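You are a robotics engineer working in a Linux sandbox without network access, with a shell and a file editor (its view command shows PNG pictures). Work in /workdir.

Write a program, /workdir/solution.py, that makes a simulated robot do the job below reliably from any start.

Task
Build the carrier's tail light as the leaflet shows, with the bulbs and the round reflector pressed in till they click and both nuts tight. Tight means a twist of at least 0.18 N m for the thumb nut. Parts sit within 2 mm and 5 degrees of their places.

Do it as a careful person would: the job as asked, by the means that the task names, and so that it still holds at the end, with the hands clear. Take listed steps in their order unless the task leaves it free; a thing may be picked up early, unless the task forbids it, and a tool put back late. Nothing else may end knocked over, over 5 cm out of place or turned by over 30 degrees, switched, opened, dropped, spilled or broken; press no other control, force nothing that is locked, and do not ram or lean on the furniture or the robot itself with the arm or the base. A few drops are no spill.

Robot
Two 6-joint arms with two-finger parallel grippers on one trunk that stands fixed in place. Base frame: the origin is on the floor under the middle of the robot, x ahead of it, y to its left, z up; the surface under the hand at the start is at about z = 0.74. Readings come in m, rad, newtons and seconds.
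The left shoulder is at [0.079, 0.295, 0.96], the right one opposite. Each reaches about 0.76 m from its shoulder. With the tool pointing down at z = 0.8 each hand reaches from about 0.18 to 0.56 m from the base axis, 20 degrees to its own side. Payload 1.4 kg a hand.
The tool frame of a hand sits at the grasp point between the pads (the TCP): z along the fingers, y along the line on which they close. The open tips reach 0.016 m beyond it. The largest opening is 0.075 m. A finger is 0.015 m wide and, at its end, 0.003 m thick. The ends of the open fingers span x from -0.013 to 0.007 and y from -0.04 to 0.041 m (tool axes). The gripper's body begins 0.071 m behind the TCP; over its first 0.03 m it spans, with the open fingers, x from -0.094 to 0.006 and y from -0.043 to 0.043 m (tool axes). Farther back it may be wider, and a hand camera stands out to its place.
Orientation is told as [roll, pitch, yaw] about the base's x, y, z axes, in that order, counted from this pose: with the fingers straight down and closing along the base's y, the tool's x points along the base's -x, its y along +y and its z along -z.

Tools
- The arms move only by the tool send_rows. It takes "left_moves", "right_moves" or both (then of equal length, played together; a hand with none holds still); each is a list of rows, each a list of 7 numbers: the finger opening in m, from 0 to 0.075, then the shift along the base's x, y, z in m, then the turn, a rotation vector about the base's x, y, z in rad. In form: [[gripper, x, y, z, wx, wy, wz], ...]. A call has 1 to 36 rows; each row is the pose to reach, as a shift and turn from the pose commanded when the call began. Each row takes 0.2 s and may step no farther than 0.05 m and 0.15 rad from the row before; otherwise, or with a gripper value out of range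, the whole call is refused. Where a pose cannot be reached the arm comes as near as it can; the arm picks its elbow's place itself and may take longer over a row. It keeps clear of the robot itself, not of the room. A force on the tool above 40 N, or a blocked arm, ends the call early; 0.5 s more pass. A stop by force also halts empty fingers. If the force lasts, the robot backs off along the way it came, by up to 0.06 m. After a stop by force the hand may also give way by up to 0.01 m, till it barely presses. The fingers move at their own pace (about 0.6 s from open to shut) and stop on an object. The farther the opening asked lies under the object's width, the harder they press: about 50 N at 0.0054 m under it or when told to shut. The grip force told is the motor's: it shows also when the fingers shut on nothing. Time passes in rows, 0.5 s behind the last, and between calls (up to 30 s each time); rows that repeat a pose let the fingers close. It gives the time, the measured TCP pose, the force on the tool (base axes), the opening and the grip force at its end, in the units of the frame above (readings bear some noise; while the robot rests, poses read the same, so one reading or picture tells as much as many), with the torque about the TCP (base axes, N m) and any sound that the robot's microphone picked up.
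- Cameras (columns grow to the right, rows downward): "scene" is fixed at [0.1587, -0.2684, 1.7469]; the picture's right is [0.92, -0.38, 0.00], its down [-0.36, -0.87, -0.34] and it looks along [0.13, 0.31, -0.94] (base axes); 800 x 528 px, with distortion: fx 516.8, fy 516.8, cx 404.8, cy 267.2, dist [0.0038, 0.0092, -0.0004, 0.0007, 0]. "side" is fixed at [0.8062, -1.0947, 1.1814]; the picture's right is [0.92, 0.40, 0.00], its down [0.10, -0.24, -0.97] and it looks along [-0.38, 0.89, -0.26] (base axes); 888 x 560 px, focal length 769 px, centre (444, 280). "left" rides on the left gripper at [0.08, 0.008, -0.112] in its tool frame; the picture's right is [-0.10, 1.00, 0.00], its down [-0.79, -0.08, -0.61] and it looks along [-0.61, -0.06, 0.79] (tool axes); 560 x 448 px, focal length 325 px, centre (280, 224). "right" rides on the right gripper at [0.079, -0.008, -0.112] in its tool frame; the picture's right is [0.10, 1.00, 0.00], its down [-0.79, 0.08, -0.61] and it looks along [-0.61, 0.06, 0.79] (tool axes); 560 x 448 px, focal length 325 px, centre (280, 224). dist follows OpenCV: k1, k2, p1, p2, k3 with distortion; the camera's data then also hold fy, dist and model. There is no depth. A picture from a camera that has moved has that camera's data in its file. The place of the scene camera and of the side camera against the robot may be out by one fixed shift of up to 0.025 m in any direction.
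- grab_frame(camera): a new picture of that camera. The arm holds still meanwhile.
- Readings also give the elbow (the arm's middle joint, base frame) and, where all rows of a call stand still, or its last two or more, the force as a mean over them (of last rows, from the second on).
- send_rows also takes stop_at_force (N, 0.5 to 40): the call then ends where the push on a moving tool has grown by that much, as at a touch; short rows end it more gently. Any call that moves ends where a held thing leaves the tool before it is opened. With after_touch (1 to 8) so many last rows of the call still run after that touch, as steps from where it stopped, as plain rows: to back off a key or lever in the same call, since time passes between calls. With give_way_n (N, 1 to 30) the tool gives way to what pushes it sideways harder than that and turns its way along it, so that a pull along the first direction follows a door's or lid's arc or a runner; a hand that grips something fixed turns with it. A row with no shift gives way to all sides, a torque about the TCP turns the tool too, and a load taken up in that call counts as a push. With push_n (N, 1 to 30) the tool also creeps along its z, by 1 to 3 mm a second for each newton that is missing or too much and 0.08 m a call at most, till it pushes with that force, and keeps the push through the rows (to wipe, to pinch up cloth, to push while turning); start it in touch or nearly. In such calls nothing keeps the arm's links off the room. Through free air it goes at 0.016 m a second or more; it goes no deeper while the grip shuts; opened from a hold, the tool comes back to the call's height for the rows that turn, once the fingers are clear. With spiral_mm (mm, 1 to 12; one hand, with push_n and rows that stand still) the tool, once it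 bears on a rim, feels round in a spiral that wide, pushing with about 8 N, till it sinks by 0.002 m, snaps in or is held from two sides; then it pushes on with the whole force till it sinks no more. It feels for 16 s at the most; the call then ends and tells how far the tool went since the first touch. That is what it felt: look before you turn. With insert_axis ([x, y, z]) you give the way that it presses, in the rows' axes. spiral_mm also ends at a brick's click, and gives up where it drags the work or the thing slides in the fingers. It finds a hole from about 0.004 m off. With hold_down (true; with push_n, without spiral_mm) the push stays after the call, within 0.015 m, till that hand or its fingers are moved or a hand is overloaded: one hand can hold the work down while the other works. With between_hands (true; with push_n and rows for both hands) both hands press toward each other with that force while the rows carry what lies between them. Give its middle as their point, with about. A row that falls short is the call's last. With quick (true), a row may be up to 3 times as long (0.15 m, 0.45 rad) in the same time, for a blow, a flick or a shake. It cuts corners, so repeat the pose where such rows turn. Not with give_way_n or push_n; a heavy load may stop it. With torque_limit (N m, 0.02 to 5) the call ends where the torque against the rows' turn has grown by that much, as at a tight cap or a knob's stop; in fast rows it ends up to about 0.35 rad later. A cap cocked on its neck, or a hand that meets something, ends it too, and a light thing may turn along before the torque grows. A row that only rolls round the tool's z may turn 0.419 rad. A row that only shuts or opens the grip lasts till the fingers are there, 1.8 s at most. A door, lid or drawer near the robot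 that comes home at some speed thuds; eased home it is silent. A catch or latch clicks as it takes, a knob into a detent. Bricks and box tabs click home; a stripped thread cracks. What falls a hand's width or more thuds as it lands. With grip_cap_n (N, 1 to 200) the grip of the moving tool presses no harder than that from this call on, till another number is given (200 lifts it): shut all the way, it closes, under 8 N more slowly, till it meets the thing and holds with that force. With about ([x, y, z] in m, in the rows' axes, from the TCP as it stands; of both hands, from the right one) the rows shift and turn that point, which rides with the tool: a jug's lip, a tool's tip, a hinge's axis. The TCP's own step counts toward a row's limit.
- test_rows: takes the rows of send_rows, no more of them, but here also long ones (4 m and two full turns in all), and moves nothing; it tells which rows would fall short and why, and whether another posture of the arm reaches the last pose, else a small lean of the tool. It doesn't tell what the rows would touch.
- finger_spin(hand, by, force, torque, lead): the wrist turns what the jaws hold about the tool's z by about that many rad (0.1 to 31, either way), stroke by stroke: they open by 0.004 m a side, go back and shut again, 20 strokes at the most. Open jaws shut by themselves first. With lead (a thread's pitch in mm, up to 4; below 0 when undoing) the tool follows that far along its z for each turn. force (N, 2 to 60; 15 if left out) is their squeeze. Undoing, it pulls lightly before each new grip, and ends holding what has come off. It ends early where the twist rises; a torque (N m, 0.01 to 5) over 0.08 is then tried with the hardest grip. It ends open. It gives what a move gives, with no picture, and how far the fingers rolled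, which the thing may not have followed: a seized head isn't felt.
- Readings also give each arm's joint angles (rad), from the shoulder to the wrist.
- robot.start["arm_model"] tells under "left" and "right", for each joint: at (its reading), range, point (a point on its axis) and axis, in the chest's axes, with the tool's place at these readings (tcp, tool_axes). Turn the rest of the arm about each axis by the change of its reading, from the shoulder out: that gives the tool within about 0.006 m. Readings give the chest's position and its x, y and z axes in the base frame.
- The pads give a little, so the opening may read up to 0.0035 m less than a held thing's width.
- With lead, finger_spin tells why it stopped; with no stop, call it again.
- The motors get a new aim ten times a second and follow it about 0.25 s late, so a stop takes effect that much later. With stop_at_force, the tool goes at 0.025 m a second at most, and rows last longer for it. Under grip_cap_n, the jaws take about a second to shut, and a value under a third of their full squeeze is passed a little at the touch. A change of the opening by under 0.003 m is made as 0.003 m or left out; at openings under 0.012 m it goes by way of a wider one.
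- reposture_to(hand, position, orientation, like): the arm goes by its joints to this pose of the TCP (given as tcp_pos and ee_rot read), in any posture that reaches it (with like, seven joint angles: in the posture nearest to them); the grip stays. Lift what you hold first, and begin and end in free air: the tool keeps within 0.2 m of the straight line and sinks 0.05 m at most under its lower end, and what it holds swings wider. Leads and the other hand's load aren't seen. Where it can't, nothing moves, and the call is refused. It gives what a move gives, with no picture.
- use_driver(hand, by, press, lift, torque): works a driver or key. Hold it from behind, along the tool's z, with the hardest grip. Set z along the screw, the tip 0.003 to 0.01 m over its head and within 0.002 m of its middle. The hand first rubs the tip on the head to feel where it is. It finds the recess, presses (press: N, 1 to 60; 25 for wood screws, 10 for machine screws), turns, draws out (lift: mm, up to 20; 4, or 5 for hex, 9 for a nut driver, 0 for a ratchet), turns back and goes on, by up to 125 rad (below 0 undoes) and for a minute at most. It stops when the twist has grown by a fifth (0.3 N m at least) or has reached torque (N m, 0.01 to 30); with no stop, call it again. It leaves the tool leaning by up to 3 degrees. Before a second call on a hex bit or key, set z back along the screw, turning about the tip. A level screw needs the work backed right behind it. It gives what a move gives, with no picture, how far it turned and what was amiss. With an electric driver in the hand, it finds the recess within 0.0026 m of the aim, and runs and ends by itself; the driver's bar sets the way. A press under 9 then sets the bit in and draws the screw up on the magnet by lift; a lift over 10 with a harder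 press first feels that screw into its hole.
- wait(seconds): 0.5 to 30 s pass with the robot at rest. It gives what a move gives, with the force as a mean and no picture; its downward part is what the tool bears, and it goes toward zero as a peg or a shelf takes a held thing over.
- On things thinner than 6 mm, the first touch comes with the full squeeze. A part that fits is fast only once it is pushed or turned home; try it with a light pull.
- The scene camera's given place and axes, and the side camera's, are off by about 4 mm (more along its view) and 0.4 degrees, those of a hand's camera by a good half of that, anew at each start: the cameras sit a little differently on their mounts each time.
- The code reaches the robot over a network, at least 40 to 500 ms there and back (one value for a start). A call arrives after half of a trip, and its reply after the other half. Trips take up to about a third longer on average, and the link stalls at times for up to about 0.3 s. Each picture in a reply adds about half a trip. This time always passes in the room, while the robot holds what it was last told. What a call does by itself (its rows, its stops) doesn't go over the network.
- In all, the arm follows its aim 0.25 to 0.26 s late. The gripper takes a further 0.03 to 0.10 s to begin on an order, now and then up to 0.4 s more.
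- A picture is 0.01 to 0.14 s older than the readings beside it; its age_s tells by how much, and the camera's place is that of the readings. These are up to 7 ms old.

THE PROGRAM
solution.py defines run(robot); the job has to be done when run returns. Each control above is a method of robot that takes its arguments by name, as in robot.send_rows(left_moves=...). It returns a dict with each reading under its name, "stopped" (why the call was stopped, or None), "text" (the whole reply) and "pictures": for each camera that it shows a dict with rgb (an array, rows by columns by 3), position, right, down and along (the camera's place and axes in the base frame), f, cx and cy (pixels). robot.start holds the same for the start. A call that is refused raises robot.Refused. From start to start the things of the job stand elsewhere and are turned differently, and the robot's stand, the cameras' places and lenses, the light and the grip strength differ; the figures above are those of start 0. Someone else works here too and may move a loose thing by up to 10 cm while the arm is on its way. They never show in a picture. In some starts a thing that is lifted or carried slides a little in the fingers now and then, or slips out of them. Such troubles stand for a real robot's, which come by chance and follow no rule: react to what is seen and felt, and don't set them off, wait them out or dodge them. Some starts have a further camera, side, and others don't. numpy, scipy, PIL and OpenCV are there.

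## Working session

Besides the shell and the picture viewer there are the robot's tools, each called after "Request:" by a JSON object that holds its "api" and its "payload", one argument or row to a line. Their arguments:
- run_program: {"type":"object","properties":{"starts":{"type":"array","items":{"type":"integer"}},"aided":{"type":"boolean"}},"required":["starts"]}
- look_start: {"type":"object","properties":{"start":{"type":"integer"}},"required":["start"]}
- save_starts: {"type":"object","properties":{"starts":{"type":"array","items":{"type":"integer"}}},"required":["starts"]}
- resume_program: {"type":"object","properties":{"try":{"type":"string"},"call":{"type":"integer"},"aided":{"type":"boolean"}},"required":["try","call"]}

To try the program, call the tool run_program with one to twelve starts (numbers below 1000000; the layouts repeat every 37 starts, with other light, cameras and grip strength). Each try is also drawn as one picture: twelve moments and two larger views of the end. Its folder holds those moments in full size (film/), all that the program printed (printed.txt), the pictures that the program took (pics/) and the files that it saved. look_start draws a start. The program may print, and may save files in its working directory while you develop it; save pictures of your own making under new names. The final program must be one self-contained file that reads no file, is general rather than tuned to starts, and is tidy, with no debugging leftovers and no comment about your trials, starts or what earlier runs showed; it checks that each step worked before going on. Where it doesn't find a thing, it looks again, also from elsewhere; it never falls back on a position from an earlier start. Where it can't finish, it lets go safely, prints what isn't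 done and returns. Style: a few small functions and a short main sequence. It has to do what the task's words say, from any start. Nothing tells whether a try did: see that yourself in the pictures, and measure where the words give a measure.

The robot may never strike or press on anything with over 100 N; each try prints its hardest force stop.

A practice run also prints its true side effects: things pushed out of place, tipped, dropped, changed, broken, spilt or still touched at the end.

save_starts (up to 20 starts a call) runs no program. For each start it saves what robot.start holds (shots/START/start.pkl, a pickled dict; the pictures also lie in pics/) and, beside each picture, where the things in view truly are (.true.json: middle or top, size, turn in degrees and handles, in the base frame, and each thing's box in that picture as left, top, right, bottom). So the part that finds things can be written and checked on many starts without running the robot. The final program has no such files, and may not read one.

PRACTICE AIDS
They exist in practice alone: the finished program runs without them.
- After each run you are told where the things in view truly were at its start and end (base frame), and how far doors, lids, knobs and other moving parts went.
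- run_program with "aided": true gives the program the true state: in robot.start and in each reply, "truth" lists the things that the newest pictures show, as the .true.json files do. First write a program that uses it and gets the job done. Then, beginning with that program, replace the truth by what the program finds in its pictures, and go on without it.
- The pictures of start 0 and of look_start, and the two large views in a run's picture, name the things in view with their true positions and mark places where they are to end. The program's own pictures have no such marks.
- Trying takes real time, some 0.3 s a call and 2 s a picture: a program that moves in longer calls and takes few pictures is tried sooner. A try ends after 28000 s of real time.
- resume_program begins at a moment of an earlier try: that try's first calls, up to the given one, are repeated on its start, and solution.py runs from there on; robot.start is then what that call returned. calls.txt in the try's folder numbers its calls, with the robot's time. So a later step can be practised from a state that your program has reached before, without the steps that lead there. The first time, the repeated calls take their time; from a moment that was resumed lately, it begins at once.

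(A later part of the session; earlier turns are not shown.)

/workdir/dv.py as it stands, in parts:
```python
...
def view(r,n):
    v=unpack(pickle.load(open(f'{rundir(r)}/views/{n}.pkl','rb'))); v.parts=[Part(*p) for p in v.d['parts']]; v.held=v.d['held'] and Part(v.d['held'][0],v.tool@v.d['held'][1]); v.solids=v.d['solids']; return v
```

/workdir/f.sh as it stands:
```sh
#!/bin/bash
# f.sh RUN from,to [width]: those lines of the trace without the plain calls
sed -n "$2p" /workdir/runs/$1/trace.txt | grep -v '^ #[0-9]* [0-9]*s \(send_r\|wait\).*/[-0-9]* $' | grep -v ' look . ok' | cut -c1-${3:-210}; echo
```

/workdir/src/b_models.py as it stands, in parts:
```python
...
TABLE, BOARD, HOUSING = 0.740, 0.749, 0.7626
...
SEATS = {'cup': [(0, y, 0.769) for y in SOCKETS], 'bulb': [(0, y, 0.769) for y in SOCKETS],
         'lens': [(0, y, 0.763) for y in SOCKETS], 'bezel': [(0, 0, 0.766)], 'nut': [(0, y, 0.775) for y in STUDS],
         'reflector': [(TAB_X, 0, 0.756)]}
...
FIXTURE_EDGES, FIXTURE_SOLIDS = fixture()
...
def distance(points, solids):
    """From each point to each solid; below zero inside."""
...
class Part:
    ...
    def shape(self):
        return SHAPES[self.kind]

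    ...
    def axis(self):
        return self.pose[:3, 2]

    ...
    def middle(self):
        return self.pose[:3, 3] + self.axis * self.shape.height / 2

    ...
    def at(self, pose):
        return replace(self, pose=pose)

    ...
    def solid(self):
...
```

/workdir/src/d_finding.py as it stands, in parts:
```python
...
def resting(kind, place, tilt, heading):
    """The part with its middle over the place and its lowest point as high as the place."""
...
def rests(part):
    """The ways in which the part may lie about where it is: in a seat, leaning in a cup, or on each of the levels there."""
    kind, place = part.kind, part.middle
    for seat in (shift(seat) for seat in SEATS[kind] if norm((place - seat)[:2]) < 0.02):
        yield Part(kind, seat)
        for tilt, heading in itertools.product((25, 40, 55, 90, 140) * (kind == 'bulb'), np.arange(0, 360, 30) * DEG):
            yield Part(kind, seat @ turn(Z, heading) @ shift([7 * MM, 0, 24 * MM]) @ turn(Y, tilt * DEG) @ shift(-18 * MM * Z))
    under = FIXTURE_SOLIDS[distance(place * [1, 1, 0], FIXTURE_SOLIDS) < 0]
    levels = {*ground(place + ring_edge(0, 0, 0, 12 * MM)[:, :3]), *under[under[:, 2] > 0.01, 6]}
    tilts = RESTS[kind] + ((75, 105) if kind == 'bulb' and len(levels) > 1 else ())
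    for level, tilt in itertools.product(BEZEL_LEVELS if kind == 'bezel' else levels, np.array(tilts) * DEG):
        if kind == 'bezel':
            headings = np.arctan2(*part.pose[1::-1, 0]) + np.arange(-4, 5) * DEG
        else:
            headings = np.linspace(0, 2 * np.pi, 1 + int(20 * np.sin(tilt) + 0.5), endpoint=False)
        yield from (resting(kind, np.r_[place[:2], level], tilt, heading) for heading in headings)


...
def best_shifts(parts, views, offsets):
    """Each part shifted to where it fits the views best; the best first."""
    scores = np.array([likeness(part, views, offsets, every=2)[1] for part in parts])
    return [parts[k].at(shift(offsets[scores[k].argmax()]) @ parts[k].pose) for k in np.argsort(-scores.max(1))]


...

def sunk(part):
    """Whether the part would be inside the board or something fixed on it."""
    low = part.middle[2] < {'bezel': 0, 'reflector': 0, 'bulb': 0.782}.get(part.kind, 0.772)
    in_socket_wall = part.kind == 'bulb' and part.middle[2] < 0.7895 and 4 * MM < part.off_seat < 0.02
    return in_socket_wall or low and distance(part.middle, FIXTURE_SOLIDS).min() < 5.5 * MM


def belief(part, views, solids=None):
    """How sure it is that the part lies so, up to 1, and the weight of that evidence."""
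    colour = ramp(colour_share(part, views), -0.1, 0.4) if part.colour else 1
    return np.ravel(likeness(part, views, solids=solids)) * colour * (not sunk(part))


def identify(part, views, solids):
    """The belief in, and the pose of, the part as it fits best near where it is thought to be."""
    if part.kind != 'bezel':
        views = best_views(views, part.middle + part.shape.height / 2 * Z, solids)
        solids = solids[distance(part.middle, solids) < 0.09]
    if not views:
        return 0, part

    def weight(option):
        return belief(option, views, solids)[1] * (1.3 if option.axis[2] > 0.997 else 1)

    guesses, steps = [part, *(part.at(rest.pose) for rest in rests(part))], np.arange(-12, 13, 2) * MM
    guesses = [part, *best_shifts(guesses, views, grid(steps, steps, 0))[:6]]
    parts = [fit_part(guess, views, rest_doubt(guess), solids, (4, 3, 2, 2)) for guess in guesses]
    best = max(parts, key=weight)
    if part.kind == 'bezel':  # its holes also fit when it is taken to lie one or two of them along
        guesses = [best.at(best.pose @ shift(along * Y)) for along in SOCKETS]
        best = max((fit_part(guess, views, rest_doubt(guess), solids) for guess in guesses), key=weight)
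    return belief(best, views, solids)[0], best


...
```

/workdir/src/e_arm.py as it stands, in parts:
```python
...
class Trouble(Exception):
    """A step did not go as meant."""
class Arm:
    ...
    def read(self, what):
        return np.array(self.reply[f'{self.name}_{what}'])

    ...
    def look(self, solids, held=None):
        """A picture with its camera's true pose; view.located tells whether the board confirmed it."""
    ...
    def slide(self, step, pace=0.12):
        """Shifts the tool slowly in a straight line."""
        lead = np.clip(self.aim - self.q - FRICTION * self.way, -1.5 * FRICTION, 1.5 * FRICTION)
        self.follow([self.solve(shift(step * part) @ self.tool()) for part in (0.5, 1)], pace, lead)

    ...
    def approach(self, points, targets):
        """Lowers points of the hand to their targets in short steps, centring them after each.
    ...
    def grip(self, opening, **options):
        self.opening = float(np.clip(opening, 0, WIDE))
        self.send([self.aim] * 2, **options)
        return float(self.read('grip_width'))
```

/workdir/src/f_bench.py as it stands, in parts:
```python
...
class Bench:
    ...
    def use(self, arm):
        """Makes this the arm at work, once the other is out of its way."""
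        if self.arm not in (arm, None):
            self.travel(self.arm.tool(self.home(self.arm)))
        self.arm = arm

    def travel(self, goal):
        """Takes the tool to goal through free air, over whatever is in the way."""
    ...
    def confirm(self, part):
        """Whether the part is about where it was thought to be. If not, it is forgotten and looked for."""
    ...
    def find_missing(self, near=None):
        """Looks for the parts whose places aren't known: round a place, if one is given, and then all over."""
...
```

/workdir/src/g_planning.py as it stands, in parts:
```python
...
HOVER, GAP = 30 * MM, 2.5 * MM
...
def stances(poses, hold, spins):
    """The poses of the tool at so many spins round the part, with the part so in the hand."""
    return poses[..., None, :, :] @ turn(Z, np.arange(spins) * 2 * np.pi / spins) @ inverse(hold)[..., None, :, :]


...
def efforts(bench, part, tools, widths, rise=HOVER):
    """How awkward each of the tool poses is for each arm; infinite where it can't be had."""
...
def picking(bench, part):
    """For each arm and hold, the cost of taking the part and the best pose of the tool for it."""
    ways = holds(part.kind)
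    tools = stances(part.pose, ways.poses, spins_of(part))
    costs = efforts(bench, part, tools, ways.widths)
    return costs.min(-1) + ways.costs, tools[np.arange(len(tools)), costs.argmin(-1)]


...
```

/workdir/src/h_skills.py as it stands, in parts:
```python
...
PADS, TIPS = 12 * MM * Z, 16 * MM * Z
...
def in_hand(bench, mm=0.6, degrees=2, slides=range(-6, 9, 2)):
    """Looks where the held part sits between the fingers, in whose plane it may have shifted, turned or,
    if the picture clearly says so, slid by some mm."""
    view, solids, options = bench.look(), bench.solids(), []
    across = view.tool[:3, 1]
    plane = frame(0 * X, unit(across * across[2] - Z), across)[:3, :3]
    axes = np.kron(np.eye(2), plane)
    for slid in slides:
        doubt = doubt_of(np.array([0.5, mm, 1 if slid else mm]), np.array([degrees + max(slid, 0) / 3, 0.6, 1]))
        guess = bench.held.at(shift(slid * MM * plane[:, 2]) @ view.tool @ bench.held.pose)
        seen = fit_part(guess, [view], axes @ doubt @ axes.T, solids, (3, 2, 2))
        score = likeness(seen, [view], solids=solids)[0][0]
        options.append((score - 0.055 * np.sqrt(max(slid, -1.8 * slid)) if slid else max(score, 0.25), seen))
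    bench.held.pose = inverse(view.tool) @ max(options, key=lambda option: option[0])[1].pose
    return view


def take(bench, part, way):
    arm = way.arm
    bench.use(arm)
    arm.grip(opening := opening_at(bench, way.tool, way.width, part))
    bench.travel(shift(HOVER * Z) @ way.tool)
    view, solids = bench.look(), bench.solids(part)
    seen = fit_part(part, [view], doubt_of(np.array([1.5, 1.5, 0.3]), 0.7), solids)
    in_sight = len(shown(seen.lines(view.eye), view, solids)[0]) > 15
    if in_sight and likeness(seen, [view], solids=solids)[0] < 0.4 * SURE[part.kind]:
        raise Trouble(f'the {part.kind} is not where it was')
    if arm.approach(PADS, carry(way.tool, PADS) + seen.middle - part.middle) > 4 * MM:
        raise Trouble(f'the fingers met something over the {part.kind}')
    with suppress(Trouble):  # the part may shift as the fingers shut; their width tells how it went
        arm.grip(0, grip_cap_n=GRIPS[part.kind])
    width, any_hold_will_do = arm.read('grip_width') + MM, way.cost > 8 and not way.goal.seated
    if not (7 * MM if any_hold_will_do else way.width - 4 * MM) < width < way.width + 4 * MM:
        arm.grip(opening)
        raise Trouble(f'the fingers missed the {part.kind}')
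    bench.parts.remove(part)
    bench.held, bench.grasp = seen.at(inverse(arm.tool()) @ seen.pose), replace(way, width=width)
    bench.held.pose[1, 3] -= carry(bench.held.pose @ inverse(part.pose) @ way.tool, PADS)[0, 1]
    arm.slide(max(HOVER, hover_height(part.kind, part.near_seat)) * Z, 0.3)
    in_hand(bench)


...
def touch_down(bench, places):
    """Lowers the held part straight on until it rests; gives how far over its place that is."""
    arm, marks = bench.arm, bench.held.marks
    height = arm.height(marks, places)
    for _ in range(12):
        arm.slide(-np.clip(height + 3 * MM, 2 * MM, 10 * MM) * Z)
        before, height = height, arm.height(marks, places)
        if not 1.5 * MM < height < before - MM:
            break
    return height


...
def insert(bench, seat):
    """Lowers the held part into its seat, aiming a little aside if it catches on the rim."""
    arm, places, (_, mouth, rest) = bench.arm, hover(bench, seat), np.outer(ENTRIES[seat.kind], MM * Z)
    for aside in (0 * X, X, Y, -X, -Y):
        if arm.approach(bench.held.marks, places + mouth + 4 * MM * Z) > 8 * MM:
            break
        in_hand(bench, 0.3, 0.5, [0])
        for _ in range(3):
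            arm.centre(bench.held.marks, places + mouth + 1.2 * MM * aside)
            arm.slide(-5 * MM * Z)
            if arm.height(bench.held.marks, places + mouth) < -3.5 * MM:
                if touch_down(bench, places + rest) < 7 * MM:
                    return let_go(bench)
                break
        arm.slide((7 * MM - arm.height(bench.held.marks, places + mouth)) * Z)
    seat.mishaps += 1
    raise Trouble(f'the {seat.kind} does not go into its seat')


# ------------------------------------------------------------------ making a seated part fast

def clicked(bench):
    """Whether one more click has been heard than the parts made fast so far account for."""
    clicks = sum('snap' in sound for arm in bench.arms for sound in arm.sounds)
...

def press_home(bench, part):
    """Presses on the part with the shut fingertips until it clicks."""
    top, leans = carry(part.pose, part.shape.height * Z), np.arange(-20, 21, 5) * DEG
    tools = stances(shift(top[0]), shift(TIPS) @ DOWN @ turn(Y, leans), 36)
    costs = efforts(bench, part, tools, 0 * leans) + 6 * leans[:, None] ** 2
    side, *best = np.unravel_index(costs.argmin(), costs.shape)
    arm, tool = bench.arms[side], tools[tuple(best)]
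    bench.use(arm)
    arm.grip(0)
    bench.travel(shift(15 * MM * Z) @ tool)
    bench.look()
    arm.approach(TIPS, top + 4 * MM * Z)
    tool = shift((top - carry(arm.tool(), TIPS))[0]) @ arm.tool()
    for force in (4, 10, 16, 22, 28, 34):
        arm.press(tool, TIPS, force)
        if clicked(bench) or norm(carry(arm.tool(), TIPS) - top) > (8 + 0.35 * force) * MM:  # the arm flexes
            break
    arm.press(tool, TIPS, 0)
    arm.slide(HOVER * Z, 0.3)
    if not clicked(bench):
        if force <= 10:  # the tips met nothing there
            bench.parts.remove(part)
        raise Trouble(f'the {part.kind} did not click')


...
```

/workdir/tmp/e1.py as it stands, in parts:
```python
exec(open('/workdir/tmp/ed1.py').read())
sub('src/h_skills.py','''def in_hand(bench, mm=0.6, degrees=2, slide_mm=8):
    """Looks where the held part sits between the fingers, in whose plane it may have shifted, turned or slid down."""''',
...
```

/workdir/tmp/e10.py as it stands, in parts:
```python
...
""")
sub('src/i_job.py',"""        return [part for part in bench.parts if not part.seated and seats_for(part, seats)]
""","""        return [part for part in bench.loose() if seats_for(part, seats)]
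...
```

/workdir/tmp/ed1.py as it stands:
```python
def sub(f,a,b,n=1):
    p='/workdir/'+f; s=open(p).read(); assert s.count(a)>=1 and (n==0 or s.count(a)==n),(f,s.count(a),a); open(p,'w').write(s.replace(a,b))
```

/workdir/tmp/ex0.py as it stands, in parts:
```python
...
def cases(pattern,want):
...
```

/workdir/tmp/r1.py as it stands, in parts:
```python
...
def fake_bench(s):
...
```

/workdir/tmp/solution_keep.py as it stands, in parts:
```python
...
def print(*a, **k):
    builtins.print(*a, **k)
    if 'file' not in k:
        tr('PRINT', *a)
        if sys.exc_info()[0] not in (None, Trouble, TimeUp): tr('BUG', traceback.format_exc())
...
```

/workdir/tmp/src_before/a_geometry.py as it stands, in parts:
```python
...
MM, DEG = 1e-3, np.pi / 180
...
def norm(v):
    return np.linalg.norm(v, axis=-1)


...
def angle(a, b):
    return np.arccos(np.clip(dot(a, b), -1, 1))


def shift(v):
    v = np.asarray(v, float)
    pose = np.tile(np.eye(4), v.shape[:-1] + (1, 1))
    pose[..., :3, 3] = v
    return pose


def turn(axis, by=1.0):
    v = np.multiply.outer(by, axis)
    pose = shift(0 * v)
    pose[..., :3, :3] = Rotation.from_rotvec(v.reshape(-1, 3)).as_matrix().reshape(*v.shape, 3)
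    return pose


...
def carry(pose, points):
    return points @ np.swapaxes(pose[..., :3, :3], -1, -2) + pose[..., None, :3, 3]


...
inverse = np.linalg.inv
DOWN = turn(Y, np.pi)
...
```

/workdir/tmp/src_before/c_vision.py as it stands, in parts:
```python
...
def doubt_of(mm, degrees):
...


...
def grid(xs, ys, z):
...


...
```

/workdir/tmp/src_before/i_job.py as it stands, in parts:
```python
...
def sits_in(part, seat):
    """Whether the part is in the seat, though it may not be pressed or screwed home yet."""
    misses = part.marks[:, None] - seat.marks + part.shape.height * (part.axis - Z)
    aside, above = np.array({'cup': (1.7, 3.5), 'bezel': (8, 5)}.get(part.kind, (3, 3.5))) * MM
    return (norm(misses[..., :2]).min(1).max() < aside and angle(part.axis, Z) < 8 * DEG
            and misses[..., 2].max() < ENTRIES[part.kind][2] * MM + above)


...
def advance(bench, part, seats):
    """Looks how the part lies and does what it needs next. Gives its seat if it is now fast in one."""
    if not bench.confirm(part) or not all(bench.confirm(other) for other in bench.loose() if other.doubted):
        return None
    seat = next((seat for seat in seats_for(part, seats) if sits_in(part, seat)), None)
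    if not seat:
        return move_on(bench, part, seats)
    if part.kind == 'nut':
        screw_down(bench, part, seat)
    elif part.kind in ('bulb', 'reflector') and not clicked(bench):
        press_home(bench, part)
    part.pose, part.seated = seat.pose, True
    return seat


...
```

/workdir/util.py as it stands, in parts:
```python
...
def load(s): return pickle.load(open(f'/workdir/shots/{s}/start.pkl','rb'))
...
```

View /workdir/tmp/s1.png

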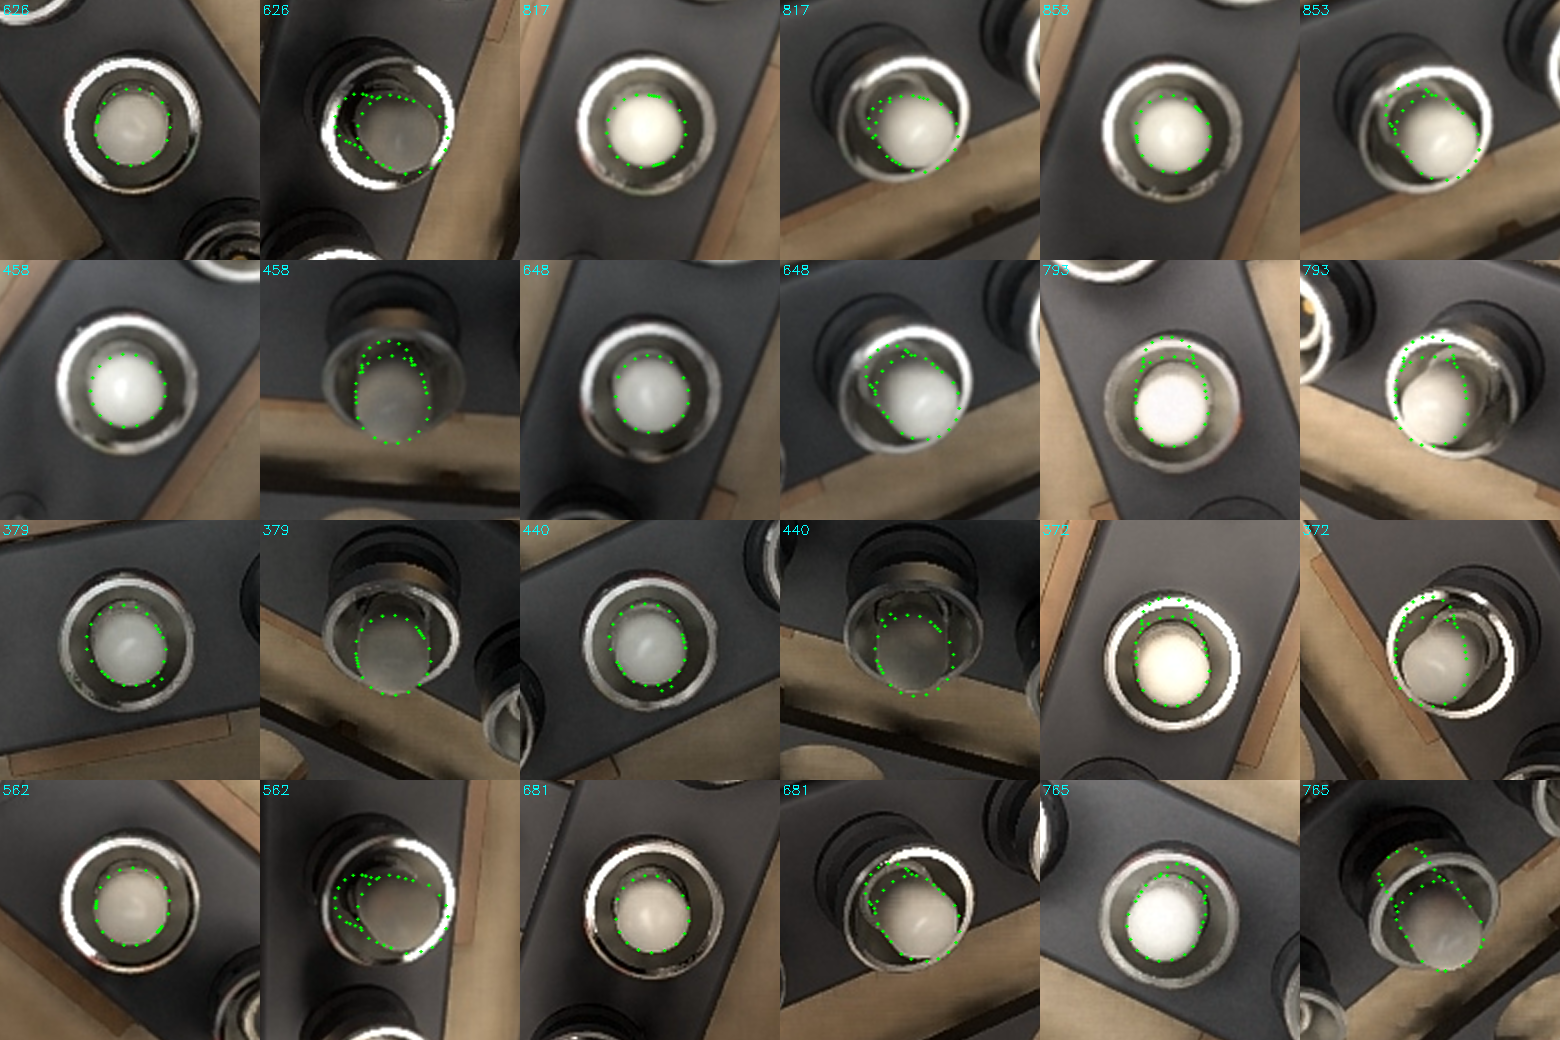

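```bash
cd /workdir; cat > tmp/e2.py <<'E'
exec(open('/workdir/tmp/ed1.py').read())
s=open('/workdir/src/d_finding.py').read()
a=s.index('def sunk'); b=s.index('def belief')
s=s[:a]+'''def possible(part):
    """Whether the part can lie so: not inside the board or something fixed on it, and a bulb in a cup
    either standing in the socket or with its glass on the rim."""
    height = part.middle[2]
    if part.kind == 'bulb' and part.off_seat < 0.02:
        aside = part.at(part.pose @ shift(9 * MM * Z)).off_seat
        return height > 0.7895 if aside > 8 * MM else height > 0.782 and aside < 4 * MM and part.axis[2] > 0.99
    return height > 0.772 or part.kind in ('bezel', 'reflector') or distance(part.middle, FIXTURE_SOLIDS).min() > 5.5 * MM


'''+s[b:]
s=s.replace('colour * (not sunk(part))','colour * possible(part)').replace('(25, 40, 55, 90, 140)','(25, 40, 55, 90)')
s=s.replace("guesses = [part, *best_shifts(guesses, views, grid(steps, steps, 0))[:6]]","guesses = [part, *filter(possible, best_shifts(guesses, views, grid(steps, steps, 0)))][:7]")
open('/workdir/src/d_finding.py','w').write(s)
E
./py tmp/e2.py; grep -n "sunk" src/*.py dev/*.py; ./py tmp/ex0.py '03[269]_*' bulb; cat > tmp/ex1.py <<'E'
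import sys; sys.path.insert(0,'/workdir/tmp')
from ex0 import *
n=0
for run,k,p,V,solids,old,t in cases(sys.argv[1],lambda kind,mid,run:kind!='bezel' and not(kind=='bulb' and norm((mid-SEATS[kind])[:,:2]).min()<.03)):
    s,q=identify(p,V,solids); n+=1; tilt=angle(q.axis,Z)/DEG
    if norm(q.middle-old[1])>.002 or abs(tilt-old[2])>6 or t and norm(q.middle-t[0])>.004:
        print(run,k,p.kind,'old %.2f'%old[0],old[1]*1e3,old[2],'new %.2f'%s,q.middle*1e3,round(tilt),'true',t and (t[0]*1e3,t[1]))
print(n)
E
./py tmp/ex1.py '03[69]_*'
```

```text
036_start13 817 old 0.51 [  -0. -112.  791.] 1 new 0.51 [  -0. -112.  791.] 1 true (array([   0., -112.,  788.]), 0)
036_start13 853 old 0.58 [   0.2 -111.6  791.3] 1 new 0.58 [   0.2 -111.6  791.3] 1 true (array([   0., -112.,  788.]), 0)
036_start33 681 old 0.56 [ -0.2  -0.1 791. ] 1 new 0.56 [ -0.2  -0.1 791. ] 1 true (array([  0.,   0., 788.]), 0)
036_start9 718 old 0.76 [  0.4   0.1 788.6] 0 new 0.72 [  0.5  -0.2 790.4] 1 true (array([ -0.,   0., 788.]), 0)
039_start75 851 old 0.53 [  0.1  55.8 791.2] 0 new 0.52 [  0.1  55.8 791.2] 0 true (array([  0.,  56., 788.]), 0)
039_start78 621 old 0.42 [ -4.   58.5 775. ] 73 new 0.71 [ -6.9  59.9 792.8] 44 true (array([ -7.,  60., 792.]), 39)
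039_start78 679 old 0.50 [ -8.4  60.2 786.3] 0 new 0.69 [ -7.3  59.8 792.7] 46 true (array([ -7.,  60., 792.]), 40)
039_start78 720 old 0.37 [ -7.2  60.2 786.8] 0 new 0.63 [ -6.7  59.7 793.8] 37 true (array([ -6.,  59., 792.]), 36)
039_start78 767 old 0.34 [ -3.  121.6 773.8] 74 new 0.62 [ -5.7 115.2 795. ] 53 true (array([ -5., 115., 794.]), 53)
039_start78 1372 old 0.39 [  0.8 113.2 773.2] 75 new 0.77 [ -7.5 113.2 793.5] 45 true (array([ -8., 113., 793.]), 38)
164 44.63167858123779
036_start13 175 cup old 0.17 [118.1 257.9 765.8] 71 new 0.16 [118.1 257.9 765.8] 71 true (array([ 94., 270., 760.]), 0)
036_start31 313 bulb old 0.21 [-58.7   0.7 774.4] 1 new 0.33 [-60.3   1.6 773.1] 0 true (array([ -94., -235.,  759.]), 90)
036_start31 372 bulb old 0.11 [ 143.8 -291.5  752.2] 78 new 0.11 [ 143.8 -291.6  752.4] 78 true (array([ 164., -286.,  750.]), 90)
036_start33 739 bulb old 0.03 [-146.2  313.5  758.7] 89 new 0.02 [-147.4  302.5  767. ] 0 true (array([-117.,  211.,  759.]), 90)
036_start35 273 cup old 0.42 [-179.1  339.1  755.9] 22 new 0.42 [-180.6  339.3  758.5] 24 true (array([-179.,  339.,  756.]), 27)
036_start36 742 bulb old 0.03 [-83.7 -67.2 758. ] 90 new 0.03 [-84.3 -72.8 758. ] 90 true (array([ -92., -159.,  759.]), 90)
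036_start6 94 lens old 0.01 [-117.   191.   773.9] 92 new 0.01 [-117.3  190.7  774.4] 93 true (array([-92., 157., 773.]), 0)
039_start76 135 cup old 0.08 [-127.5  131.9  766.2] 70 new 0.08 [-127.5  132.2  765.7] 71 true (array([-71.,  70., 760.]), 0)
039_start78 1405 bulb old 0.05 [-78.2 230.3 756.1] 94 new 0.06 [-85.9 228.  768.2] 0 true (array([  0., 112., 788.]), 0)
039_start79 622 bulb old 0.02 [ -95.3 -194.7  767. ] 0 new 0.02 [ -96.4 -197.1  767. ] 0 true (array([ -72., -142.,  759.]), 90)
039_start85 249 cup old 0.07 [184.6 278.9 758. ] 73 new 0.06 [178.4 291.9 757. ] 72 true (array([278., 302., 751.]), 0)
039_start85 341 cup old 0.17 [269.3 302.7 751.5] 180 new 0.16 [269.4 302.7 751.5] 180 true (array([278., 302., 751.]), 0)
039_start85 409 cup old 0.18 [270.  302.5 751.6] 180 new 0.18 [270.  302.5 751.6] 180 true (array([278., 302., 751.]), 0)
039_start85 583 cup old 0.17 [269.3 302.9 751.3] 180 new 0.14 [280.3 289.7 756.2] 77 true (array([278., 302., 751.]), 0)
898
```

```bash
cd /workdir; n=$(grep -n "PLAN bezel" runs/039_start75/trace.txt | head -1 | cut -d: -f1); ./f.sh 039_start75 $n,$((n+215)) 190 | grep -v 'CHECKP\|examined lens' | head -50;  n=$(grep -n "PLAN bezel" runs/039_start82/trace.txt | head -1 | cut -d: -f1); ./f.sh 039_start82 $n,$((n+115)) 190 | grep -v 'CHECKP\|examined lens' | head -22
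```

```text
PLAN bezel[96.9 0.3 758.9] ax(0.0 0.0)  -> bezel[0.0 0.0 766.0] ax(0.0 0.0) left cost 1.2 lean -10 width 58 tool z [-0.0, -0.17, -0.98]
   hover belief bezel 0.84 [96.8 0.1 763.3]
   approached [96.8 1.1 764.2] miss [-4.1 2.8 0.5]
   in hand bezel[-3.1 0.0 18.4] ax(-10.3 -1.0) moved [0.3 -0.1 -0.3] belief 0.72  mid [90.9 1.6 789.5] tilt 1 ['bezel[91.0 2.0 790.0] t1 z[0.783, 0.796]']
   in hand bezel[-3.0 0.0 18.3] ax(-10.3 -1.0) moved [0.0 0.0 -0.1] belief 0.67  mid [-4.1 1.7 826.9] tilt 1 ['bezel[-4.0 2.0 827.0] t1 z[0.821, 0.833]']
   approached [0.0 112.0 815.0] miss [0.3 -0.2 -1.3] [0.1 -0.2 -2.0]
   in hand bezel[-3.1 0.0 18.3] ax(-10.3 -0.9) moved [-0.0 0.0 0.0] belief 0.71  mid [-0.0 -0.6 817.9] tilt 0 ['bezel[0.0 -1.0 818.0] t0 z[0.813, 0.823]']
   step [-5.0] to mouth [-1.5 0.5 -3.5] [-0.1 0.5 -5.2]
   touched down from [-1.5 0.5 41.5] [-0.1 0.5 39.8] miss [-0.2 -1.0 40.5] [0.5 -1.0 39.9] BLOCKED
   step [11.8] to mouth [-1.5 1.3 0.9] [-0.9 1.3 -1.9]
   approached [0.0 112.0 815.0] miss [-0.5 0.7 -1.0] [-1.8 0.7 -2.4]
   in hand bezel[-3.1 0.0 18.3] ax(-10.4 -0.9) moved [0.0 -0.0 -0.0] belief 0.69  mid [-1.2 0.6 817.4] tilt 0 ['bezel[-1.0 1.0 817.0] t0 z[0.812, 0.823]']
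   step [-5.0] to mouth [1.4 0.7 -1.7] [1.4 0.7 -3.3]
   step [-5.0] to mouth [0.5 0.1 -3.9] [0.7 0.1 -6.0]
   touched down from [0.5 0.1 41.1] [0.7 0.1 39.0] miss [-0.7 -0.7 35.3] [0.3 -0.7 36.3] BLOCKED
   step [16.2] to mouth [-2.3 1.0 -1.8] [-1.1 1.0 -2.8]
   approached [0.0 112.0 815.0] miss [0.1 -0.1 -1.0] [-0.3 -0.1 -0.5]
   in hand bezel[-3.0 0.2 18.3] ax(-10.4 -0.9) moved [0.0 0.1 0.0] belief 0.05  mid [-0.1 -0.2 818.2] tilt 1 ['bezel[0.0 0.0 819.0] t6 z[0.794, 0.843]']
   step [-5.0] to mouth [-0.8 1.0 -2.6] [-0.9 1.0 -3.3]
   step [-5.0] to mouth [-0.1 0.7 -8.3] [-0.3 0.7 -8.1]
   touched down from [-0.1 0.7 36.7] [-0.3 0.7 36.9] miss [-0.3 -1.4 7.3] [-0.6 -1.4 9.0] BLOCKED
   step [43.9] to mouth [-2.1 1.3 -2.0] [-2.2 1.3 -2.4]
   approached [0.0 112.0 815.0] miss [-0.5 0.1 -0.8] [0.2 0.1 -0.5]
   in hand bezel[-2.9 0.1 18.4] ax(-10.7 -0.9) moved [0.1 -0.1 0.1] belief 0.21  mid [-0.2 0.3 818.6] tilt 1 ['bezel[0.0 0.0 819.0] t4 z[0.803, 0.835]']
   step [-5.0] to mouth [-0.5 -1.0 -4.4] [-0.7 -1.0 -3.8]
   touched down from [-0.5 -1.0 40.6] [-0.7 -1.0 41.2] miss [0.3 -0.6 7.6] [-1.5 -0.6 8.4] BLOCKED
   step [44.0] to mouth [-1.4 1.3 -0.3] [-3.5 1.3 -1.7]
   approached [0.0 112.0 815.0] miss [-0.4 -0.2 -1.6] [0.2 -0.2 -1.9]
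   in hand bezel[-2.8 0.1 18.5] ax(-10.9 -1.0) moved [0.1 0.0 0.1] belief 0.25  mid [-0.2 -0.0 817.2] tilt 2 ['bezel[0.0 0.0 818.0] t4 z[0.801, 0.834]']
   step [-5.0] to mouth [-1.8 0.5 -4.1] [-2.1 0.5 -5.1]
   touched down from [-1.8 0.5 40.9] [-2.1 0.5 39.9] miss [0.7 -1.0 7.3] [-0.8 -1.0 8.3] BLOCKED
   step [44.2] to mouth [-1.7 1.2 -1.4] [-3.2 1.2 -2.5]
PRINT trying again: the bezel does not go into its seat
   in hand bezel[-3.1 0.2 19.0] ax(-14.0 -0.9) moved [-0.5 0.1 0.6] belief 0.60  mid [-3.9 1.5 842.4] tilt 4 ['bezel[-4.0 2.0 843.0] t4 z[0.825, 0.862]']
   touched down from [-3.1 2.4 27.0] [-3.6 2.5 25.6] miss [-5.1 3.1 1.8] [-5.6 3.2 0.6] 

PLAN bezel[96.7 -0.1 759.2] ax(-0.0 0.0)  -> bezel[0.0 0.0 766.0] ax(0.0 0.0) left cost 3.1 lean 25 width 58 tool z [0.0, -0.42, -0.91]
   hover belief bezel 0.64 [96.9 1.0 763.5]
   approached [96.9 56.3 764.9] miss [-0.4 -0.3 -3.0]
   in hand bezel[49.4 0.8 38.8] ax(25.4 -2.6) moved [1.5 0.3 0.6] belief 0.48  mid [90.7 1.8 781.9] tilt 1 ['bezel[91.0 2.0 781.0] t1 z[0.775, 0.788]']
PRINT trying again: the bezel sits wrong in the hand
 #1219 look l UNLOCATED tool [90.5 63.0 791.8] corr [0.0 0.0 0.0] n 63 0.31
 #1221 look l UNLOCATED tool [90.5 63.1 792.0] corr [0.0 0.0 0.0] n 63 0.31
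   in hand bezel[49.5 0.8 38.8] ax(25.5 -2.6) moved [0.1 0.0 0.0] belief 0.50  mid [90.7 1.7 782.7] tilt 1 ['bezel[91.0 2.0 782.0] t1 z[0.775, 0.788]']
   touched down from [-4.5 2.6 24.1] [-3.6 2.6 22.4] miss [-4.1 3.7 1.5] [-3.9 3.8 -1.2] 
   examined bezel  [91.2 3.3 763.1] tilt 0 belief 0.74 moved 5.0 ['bezel[91.0 3.0 763.0] t0 z[0.759, 0.768]']
PLAN bezel[91.2 3.3 758.6] ax(0.0 0.1)  -> bezel[0.0 0.0 766.0] ax(0.0 0.0) left cost 2.8 lean 25 width 58 tool z [-0.0, -0.42, -0.91]
   hover belief bezel 0.63 [91.2 2.9 763.2]
```

```bash
cd /workdir; ./py - <<'E'
import pickle,numpy as np,itertools
R=pickle.load(open('tmp/ih_R.pkl','rb'))['e']
seqs=[]
for x in R:
    if x[2]==0: seqs.append([])
    seqs[-1].append(x)
n=0
for s in seqs:
    k=next((i for i,x in enumerate(s) if x[3]=='fine'),None)
    if k is None: continue
    n+=1; b=max(x[6] for x in s[:k])
    if b<.28: print(s[0][0],s[0][1],s[0][4],['%.2f'%x[6] for x in s],s[k][7].round(1),round(s[k][8]) if np.isfinite(s[k][8]) else '')
print(n)
E
grep -n "did not click" runs/039_*/trace.txt | cut -c1-60; ./f.sh 039_start77 875,900 200; ./f.sh 039_start82 496,520 200
```

```text
032_start24 206 cup ['0.11', '0.16', '0.15', '0.16', '0.16', '0.21', '0.20', '0.31', '0.30'] [ 1.7  0.1 -0.8] -14
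032_start28 95 cup ['0.22', '0.19', '0.21', '0.20'] [ 2.4 -0.1 -1. ] -14
032_start28 600 bulb ['0.25', '0.25', '0.25'] [0.4 0.5 0.5] 0
039_start78 738 bulb ['0.04', '0.12', '0.27'] [-1.6  1.3 -5.4] -33
561
runs/039_start77/trace.txt:897:PRINT trying again: the bulb 
runs/039_start82/trace.txt:518:PRINT trying again: the bulb 
   approached [0.3 55.9 812.5] miss [-0.2 -0.3 -1.4]
PRINT trying again: the bulb did not click
CHECKPOINT 719 bulb2 cpu 80

   examined bulb white [-0.3 -56.0 790.1] tilt 0 belief 0.73 moved 0.8 ['bulb[0.0 -56.0 788.0] t0 z[0.77, 0.806]']
   approached [-0.3 -55.9 812.1] miss [0.1 -0.2 1.4]
PRINT trying again: the bulb did not click
CHECKPOINT 410 bulb4 cpu 47
```

```bash
cd /workdir; sed -n 880,896p runs/039_start77/trace.txt | cut -c1-150; sed -n 900,925p runs/039_start77/trace.txt | grep -A14 approached | cut -c1-150; echo; sed -n 503,517p runs/039_start82/trace.txt | cut -c1-150;  sed -n 520,550p runs/039_start82/trace.txt | grep -A10 approached | cut -c1-150; for d in runs/039_*; do grep -h -B8 "heard: snap" $d/trace.txt | awk '/approached/{n=0} /send_r/{n++} /snap/{printf "%d ", n}'; echo; done
```

```text
 #704 852s send_r l n1 [-0.5 0.4 -0.1]  tcp[471.1 75.0 834.0] F[-6.9  1.8 -0.1] T0.05 w0.0/28 
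 #705 853s send_r l n2 [-2.4 1.5 -12.3]  tcp[470.5 74.1 827.4] F[-1.1 -0.1  0.2] T-0.01 w0.0/27 
 #706 853s send_r l n1 [1.2 -0.5 0.0]  tcp[471.1 74.7 824.3] F[ 7.2 -3.7 -0.3] T0.01 w0.0/27 
 #707 854s send_r l n1 [1.2 -1.4 0.2]  tcp[472.2 74.5 823.0] F[ 7.7 -4.4 -0.5] T-0.09 w0.0/28 
 #708 855s send_r l n1 [1.2 -0.2 4.7]  tcp[472.1 74.6 823.6] F[-2.7  0.9 -0.6] T0.00 w0.0/28 
 #709 856s send_r l n1 [-0.2 -0.4 0.1]  tcp[470.9 71.7 824.6] F[-1.7  1.8 -2.9] T0.01 w0.0/27 
 #710 856s send_r l n1 [0.6 1.4 -0.3]  tcp[472.8 73.3 824.1] F[ 2.1 -1.8  0.4] T-0.01 w0.0/27 
 #711 857s send_r l n1 [-0.9 0.4 -0.0]  tcp[471.6 73.5 825.2] F[ 6.8 -2.8 -1.1] T0.03 w0.0/27 
   approached [0.3 55.9 812.5] miss [-0.2 -0.3 -1.4]
 #712 858s send_r l n3 [-8.8 6.1 -20.4]  tcp[469.2 76.6 820.7] F[ 7.4 -3.3  4.6] T0.01 w0.0/28 
 #713 860s send_r l n3 [-10.8 9.9 -21.1]  tcp[468.6 77.0 819.0] F[-1.2  1.6 11.1] T0.00 w0.0/28 
 #714 861s send_r l n3 [-11.8 9.8 -20.0]  tcp[465.7 77.8 817.6] F[ 0.3  0.1 16.6] T0.02 w0.0/27 
 #715 862s send_r l n3 [-11.4 9.6 -18.6]  tcp[464.0 78.7 815.5] F[ 1.   0.2 23. ] T0.01 w0.0/28 
 #716 863s send_r l n3 [-11.9 9.8 -17.5]  tcp[462.4 79.2 811.7] F[ 0.2  0.  27.4] T-0.01 w0.0/28 
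 #717 864s send_r l n3 [-11.2 9.6 -16.7]  tcp[461.8 79.8 809.1] F[ 1.1 -0.9 33.4] T0.04 w0.0/27 
 #718 867s send_r l n10 [64.5 -54.9 108.9]  tcp[469.1 74.9 821.4] F[-0.1 -0.2  0.1] T0.04 w0.0/28 
 #719 868s send_r l n3 [-1.4 0.3 30.7]  tcp[468.6 74.8 847.5] F[-0.1  0.3 -1.3] T-0.02 w0.0/28 
   approached [0.3 55.2 812.3] miss [0.1 -0.2 -0.6]
 #733 886s send_r l n3 [-9.2 7.3 -16.5]  tcp[469.5 73.7 820.1] F[-8.3  4.8  4. ] T-0.07 w0.0/11 
 #734 887s send_r l n3 [-11.2 9.2 -21.1]  tcp[470.0 75.1 819.3] F[ 2.9 -0.6 11.6] T0.01 w0.0/12 
 #735 888s send_r l n3 [-12.2 10.6 -20.0]  tcp[468.7 76.1 817.5] F[-3.7  1.1 15.8] T0.06 w0.0/11 heard: snap
 #736 890s send_r l n5 [30.9 -25.9 56.1]  tcp[470.2 74.2 820.3] F[-0.2 -0.8  0.5] T-0.03 w0.0/11 
 #737 891s send_r l n3 [0.6 0.4 31.6]  tcp[469.7 75.1 848.8] F[ 2.4 -1.9 -2.3] T0.01 w0.0/11 
CHECKPOINT 737 bulb1 cpu 81
 #738 895s send_r l n15 [-214.6 395.4 136.2]  tcp[258.1 469.4 989.4] F[-4.3 -2.  -2.6] T0.04 w0.0/11 
 #739 900s send_r r n21 [381.6 206.8 -187.7]  tcp[638.3 -261.5 803.8] F[ 5.3  0.2 -0.4] T0.06 w74.9/0 
 #740 look r ok tool [161.6 -282.0 808.4] corr [0.6 -0.8 -0.3] n 60 0.86
 #741 902s send_r r n10 [-39.3 -36.7 18.7]  tcp[600.2 -298.3 823.9] F[-10.5  -0.1   0.1] T0.06 w74.9/0 
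 #742 look r ok tool [124.4 -316.3 825.8] corr [0.6 0.6 0.4] n 182 0.86
   examined bulb white [165.5 -265.3 750.4] tilt 90 belief 0.59 moved 0.9 ['bulb[166.0 -265.0 749.0] t90 z[0.736, 0.763]']

 #397 469s send_r r n1 [-1.2 0.1 -0.2]  tcp[470.5 -39.2 834.4] F[-9.9 -6.3 -0.2] T-0.07 w0.0/17 
 #398 470s send_r r n1 [1.6 2.1 0.0]  tcp[473.3 -36.3 835.2] F[-5.  -3.2  0.4] T-0.06 w0.0/17 
 #399 471s send_r r n1 [-1.9 -1.2 -0.2]  tcp[470.7 -36.2 834.8] F[4.5 3.5 1.1] T0.00 w0.0/17 
 #400 472s send_r r n1 [0.7 -1.0 0.3]  tcp[471.0 -37.5 834.2] F[ 1.1  1.  -0.1] T-0.02 w0.0/17 
 #401 472s send_r r n2 [-0.5 -0.3 -8.6]  tcp[470.9 -38.2 830.6] F[0.5 1.3 0.7] T0.01 w0.0/17 
 #402 473s send_r r n1 [0.3 0.8 -0.0]  tcp[471.3 -37.3 830.2] F[ 1.2 -0.1  1.1] T0.03 w0.0/17 
   approached [-0.3 -55.9 812.1] miss [0.1 -0.2 1.4]
 #403 474s send_r r n3 [-9.1 -3.8 -20.8]  tcp[469.4 -38.8 822.6] F[1.4 2.8 5.6] T0.00 w0.0/17 
 #404 476s send_r r n3 [-13.9 -5.6 -22.6]  tcp[468.5 -39.1 821.6] F[ 4.1  3.3 11.7] T-0.03 w0.0/17 
 #405 477s send_r r n3 [-15.0 -6.2 -21.4]  tcp[466.8 -40.2 819.1] F[ 0.  -0.1 17.6] T0.01 w0.0/17 
 #406 478s send_r r n3 [-14.5 -5.6 -20.0]  tcp[464.7 -41.4 816.1] F[ 0.1 -0.2 23.1] T-0.05 w0.0/17 
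 #407 479s send_r r n3 [-14.9 -6.0 -18.7]  tcp[463.9 -42.8 812.4] F[ 0.6  0.7 28.2] T-0.02 w0.0/16 
 #408 480s send_r r n3 [-16.2 -7.6 -17.3]  tcp[462.2 -43.7 809.2] F[-5.2 -3.1 31.7] T-0.04 w0.0/17 
 #409 483s send_r r n10 [84.0 34.8 116.0]  tcp[470.9 -39.7 824.1] F[-3.7 -1.5 -0.3] T0.00 w0.0/17 
 #410 484s send_r r n3 [-0.4 -2.4 30.2]  tcp[470.1 -39.4 847.4] F[ 6.9  5.  -1.6] T0.04 w0.0/17 
   approached [0.1 -56.0 812.5] miss [-0.2 -0.2 -2.6]
 #429 505s send_r r n3 [-11.3 -4.8 -23.1]  tcp[469.9 -37.9 823.0] F[1.9 2.1 4.5] T-0.01 w0.0/11 
 #430 506s send_r r n3 [-14.5 -5.4 -22.7]  tcp[468.5 -36.9 821.4] F[ 0.8  0.1 11.1] T0.02 w0.0/12 
 #431 508s send_r r n3 [-15.5 -5.7 -21.5]  tcp[467.5 -36.8 819.9] F[ 0.3 -0.3 16.4] T-0.03 w0.0/11 
 #432 509s send_r r n3 [-15.6 -6.5 -20.1]  tcp[464.9 -38.2 816.2] F[-0.3  0.  23. ] T0.02 w0.0/11 heard: snap
 #433 511s send_r r n7 [54.4 22.3 80.4]  tcp[468.9 -38.6 822.7] F[-2.1 -1.5 -0.7] T0.00 w0.0/11 
 #434 512s send_r r n3 [-0.1 -1.4 31.1]  tcp[468.4 -38.4 848.8] F[-7.  -5.6 -2. ] T0.02 w0.0/11 
CHECKPOINT 434 bulb3 cpu 49
 #435 516s send_r r n13 [-154.0 -280.2 -40.1]  tcp[318.3 -318.0 815.4] F[-0.1 -0.1  2.9] T0.04 w0.0/12 
 #436 517s send_r r n2 [0.0 0.0 0.0]  tcp[316.7 -319.4 814.6] F[ 0.   0.6 -0.8] T0.02 w74.5/0 
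 #437 look r ok tool [-151.9 -338.0 815.8] corr [0.1 0.1 -0.2] n 30 0.89
3 4 4 4 3 3 
4 4 4 1 4 4 
3 4 4 3 3 3 
3 3 3 3 4 
3 3 3 3 3 4 
4 3 4 4 4 4 
3 3 4 4 3 4 
3 4 4 4 4 3 
4 4 4 3 4 4 
```

```bash
cd /workdir; cat > tmp/e3.py <<'E'
exec(open('/workdir/tmp/ed1.py').read())
H='src/h_skills.py'
sub(H,'''        options.append((score - 0.055 * np.sqrt(max(slid, -1.8 * slid)) if slid else max(score, 0.25), seen))
    bench.held.pose = inverse(view.tool) @ max(options, key=lambda option: option[0])[1].pose
    return view
''','''        options.append((score - 0.055 * np.sqrt(max(slid, -1.8 * slid)) if slid else max(score, 0.25), score, seen))
    _, score, seen = max(options, key=lambda option: option[0])
    bench.held.pose = inverse(view.tool) @ seen.pose
    bench.held.doubted &= score < 0.23
    return view
''')
sub(H,"doubt_of(np.array([1.5, 1.5, 0.3]), 0.7), solids)","doubt_of(np.array([1.5, 1.5, 0.3 if view.located else 1.5]), 0.7), solids)")
sub(H,'''    bench.held, bench.grasp = seen.at(inverse(arm.tool()) @ seen.pose), replace(way, width=width)
''','''    bench.held, bench.grasp = replace(seen, pose=inverse(arm.tool()) @ seen.pose, doubted=True), replace(way, width=width)
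''')
sub(H,'''        arm.slide(-np.clip(height + 3 * MM, 2 * MM, 10 * MM) * Z)
        before, height = height, arm.height(marks, places)
        if not 1.5 * MM < height < before - MM:
            break
''','''        arm.slide(-np.clip(height + 3 * MM, 4 * MM, 10 * MM) * Z)
        before, height = height, arm.height(marks, places)
        if not -6 * MM < height < before - (MM if before > 3 * MM else 2 * MM):
            break
''')
sub(H,'''    for aside in (0 * X, X, Y, -X, -Y):
''','''    if bench.held.doubted and bench.held.mishaps < 2:
        raise Trouble(f'the {seat.kind} is not seen clearly in the hand')
    for aside in (0 * X, X, Y, -X, -Y):
''')
sub(H,"touch_down(bench, places + rest) < 7 * MM:","touch_down(bench, places + rest) < max(7 * MM, 0.3 * mouth[2]):")
sub(H,'''def press_home(bench, part):
    """Presses on the part with the shut fingertips until it clicks."""
    top, leans = carry(part.pose, part.shape.height * Z), np.arange(-20, 21, 5) * DEG
    tools = stances(shift(top[0]), shift(TIPS) @ DOWN @ turn(Y, leans), 36)
    costs = efforts(bench, part, tools, 0 * leans) + 6 * leans[:, None] ** 2
    side, *best = np.unravel_index(costs.argmin(), costs.shape)
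    arm, tool = bench.arms[side], tools[tuple(best)]
    bench.use(arm)
    arm.grip(0)
    bench.travel(shift(15 * MM * Z) @ tool)
    bench.look()
    arm.approach''','''def press_home(bench, part):
    """Presses on the part with the shut fingertips until it clicks."""
    top, leans = carry(part.pose, part.shape.height * Z), np.arange(-20, 21, 5) * DEG
    arm, tool = poise(bench, part, stances(shift(top[0]), shift(TIPS) @ DOWN @ turn(Y, leans), 36), 6 * leans ** 2)
    arm.approach''')
sub(H,'''

# ------------------------------------------------------------------ making a seated part fast
''','''

def poise(bench, part, tools, extra):
    """Brings a shut hand just over the easiest of these poses, whose rows have extra costs. Gives arm and pose."""
    costs = efforts(bench, part, tools, 0 * extra) + extra[:, None]
    if np.isinf(costs.min()):
        raise Trouble(f'the {part.kind} is out of reach')
    side, *best = np.unravel_index(costs.argmin(), costs.shape)
    bench.use(bench.arms[side])
    bench.arm.grip(0)
    bench.travel(shift(15 * MM * Z) @ tools[tuple(best)])
    bench.look()
    return bench.arm, tools[tuple(best)]


def draw_nearer(bench, part):
    """Rakes a part that lies too far off toward the robot, with the hand turned on its side to reach farther."""
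    beyond = (part.shape.radius + 6 * MM) * np.array([1, 0.5, 0])
    tips = np.r_[part.middle[:2], part.solid()[6] - 7 * MM] + np.outer(beyond, X)
    attitudes = [turn(Z, heading * DEG) @ turn(Y, -lean * DEG) @ DOWN @ turn(Z, roll * DEG)
                 for heading, lean, roll in itertools.product(range(-30, 31, 10), (46, 54, 62), (-105, -90, 90, 105))]
    arm, tool = poise(bench, part, shift(tips)[:, None] @ attitudes @ shift(-TIPS), -150 * beyond)
    arm.approach(TIPS, carry(tool, TIPS))
    arm.slide(-0.06 * X)
    arm.slide(HOVER * Z, 0.3)
    bench.parts.remove(part)
    bench.find_missing(part.middle - 0.04 * X)


# ------------------------------------------------------------------ making a seated part fast
''')
I='src/i_job.py'
sub(I,"{'cup': (1.7, 3.5), 'bezel': (8, 5)}","{'cup': (1.7, 3.5), 'bulb': (3, 6), 'bezel': (8, 5)}")
sub(I,'''    if not bench.confirm(part) or not all(''','''    far_off = carry(inverse(bench.arms[0].base), part.middle)[0, 0] > 0.66
    if far_off and picking(bench, part)[0].min() + 5 * part.mishaps > 20:
        return draw_nearer(bench, part)
    if not bench.confirm(part) or not all(''')
E
./py tmp/e3.py; grep -n "CHECKPOINT" runs/039_start85/trace.txt | sed -n 9,14p; cat dev/short.py; cat > tmp/rc2.py <<'E'
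import sys; sys.path.insert(0,'/workdir/tmp')
from r1 import *
import h_skills
b=fake_bench('039_start85'); o=-b.arms[0].base[:3,3]
b.parts=[p for p in b.parts if p.kind=='bezel']
class Done(Exception): pass
def poise(bench,part,tools,extra):
    costs = efforts(bench, part, tools, 0 * extra) + extra[:, None]
    k=np.unravel_index(costs.argmin(), costs.shape); raise Done(costs.min(),k[1],angle(tools[k[1:]][:3,2],-Z)/DEG,(-105,-90,90,105)[k[2]%4])
h_skills.poise=poise
for kind,tilt,head in (('cup',0,0),('bulb',90,0),('bulb',90,90),('lens',0,0),('nut',0,0)):
  s=''
  for x in np.arange(.70,.83,.02):
        p=resting(kind,np.array([x,.3,TABLE])-o*[1,1,0],tilt*DEG,head*DEG); b.parts.append(p)
        try: draw_nearer(b,p)
        except Done as d: s+=' | %.2f: %.1f b%d l%.0f r%d'%(x,*d.args)
        b.parts.pop()
  print(kind,tilt,head,s)
E
./py tmp/rc2.py
```

```text
300:CHECKPOINT 237 cup1 cpu 35
313:CHECKPOINT 244 cup1 cpu 36
330:CHECKPOINT 257 cup1 cpu 38
338:CHECKPOINT 261 cup1 cpu 43
403:CHECKPOINT 320 cup1 cpu 50
412:CHECKPOINT 325 cup1 cpu 56
LIMIT = 330
cup 0 0  | 0.70: inf b0 l46 r-105 | 0.72: inf b0 l46 r-105 | 0.74: inf b0 l46 r-105 | 0.76: inf b0 l46 r-105 | 0.78: inf b0 l46 r-105 | 0.80: inf b0 l46 r-105 | 0.82: inf b0 l46 r-105
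bulb 90 0  | 0.70: inf b0 l46 r-105 | 0.72: inf b0 l46 r-105 | 0.74: inf b0 l46 r-105 | 0.76: inf b0 l46 r-105 | 0.78: inf b0 l46 r-105 | 0.80: inf b0 l46 r-105 | 0.82: inf b0 l46 r-105
bulb 90 90  | 0.70: inf b0 l46 r-105 | 0.72: inf b0 l46 r-105 | 0.74: inf b0 l46 r-105 | 0.76: inf b0 l46 r-105 | 0.78: inf b0 l46 r-105 | 0.80: inf b0 l46 r-105 | 0.82: inf b0 l46 r-105
lens 0 0  | 0.70: -2.2 b1 l54 r-90 | 0.72: 0.3 b2 l54 r-90 | 0.74: inf b0 l46 r-105 | 0.76: inf b0 l46 r-105 | 0.78: inf b0 l46 r-105 | 0.80: inf b0 l46 r-105 | 0.82: inf b0 l46 r-105
nut 0 0  | 0.70: inf b0 l46 r-105 | 0.72: inf b0 l46 r-105 | 0.74: inf b0 l46 r-105 | 0.76: inf b0 l46 r-105 | 0.78: inf b0 l46 r-105 | 0.80: inf b0 l46 r-105 | 0.82: inf b0 l46 r-105
```

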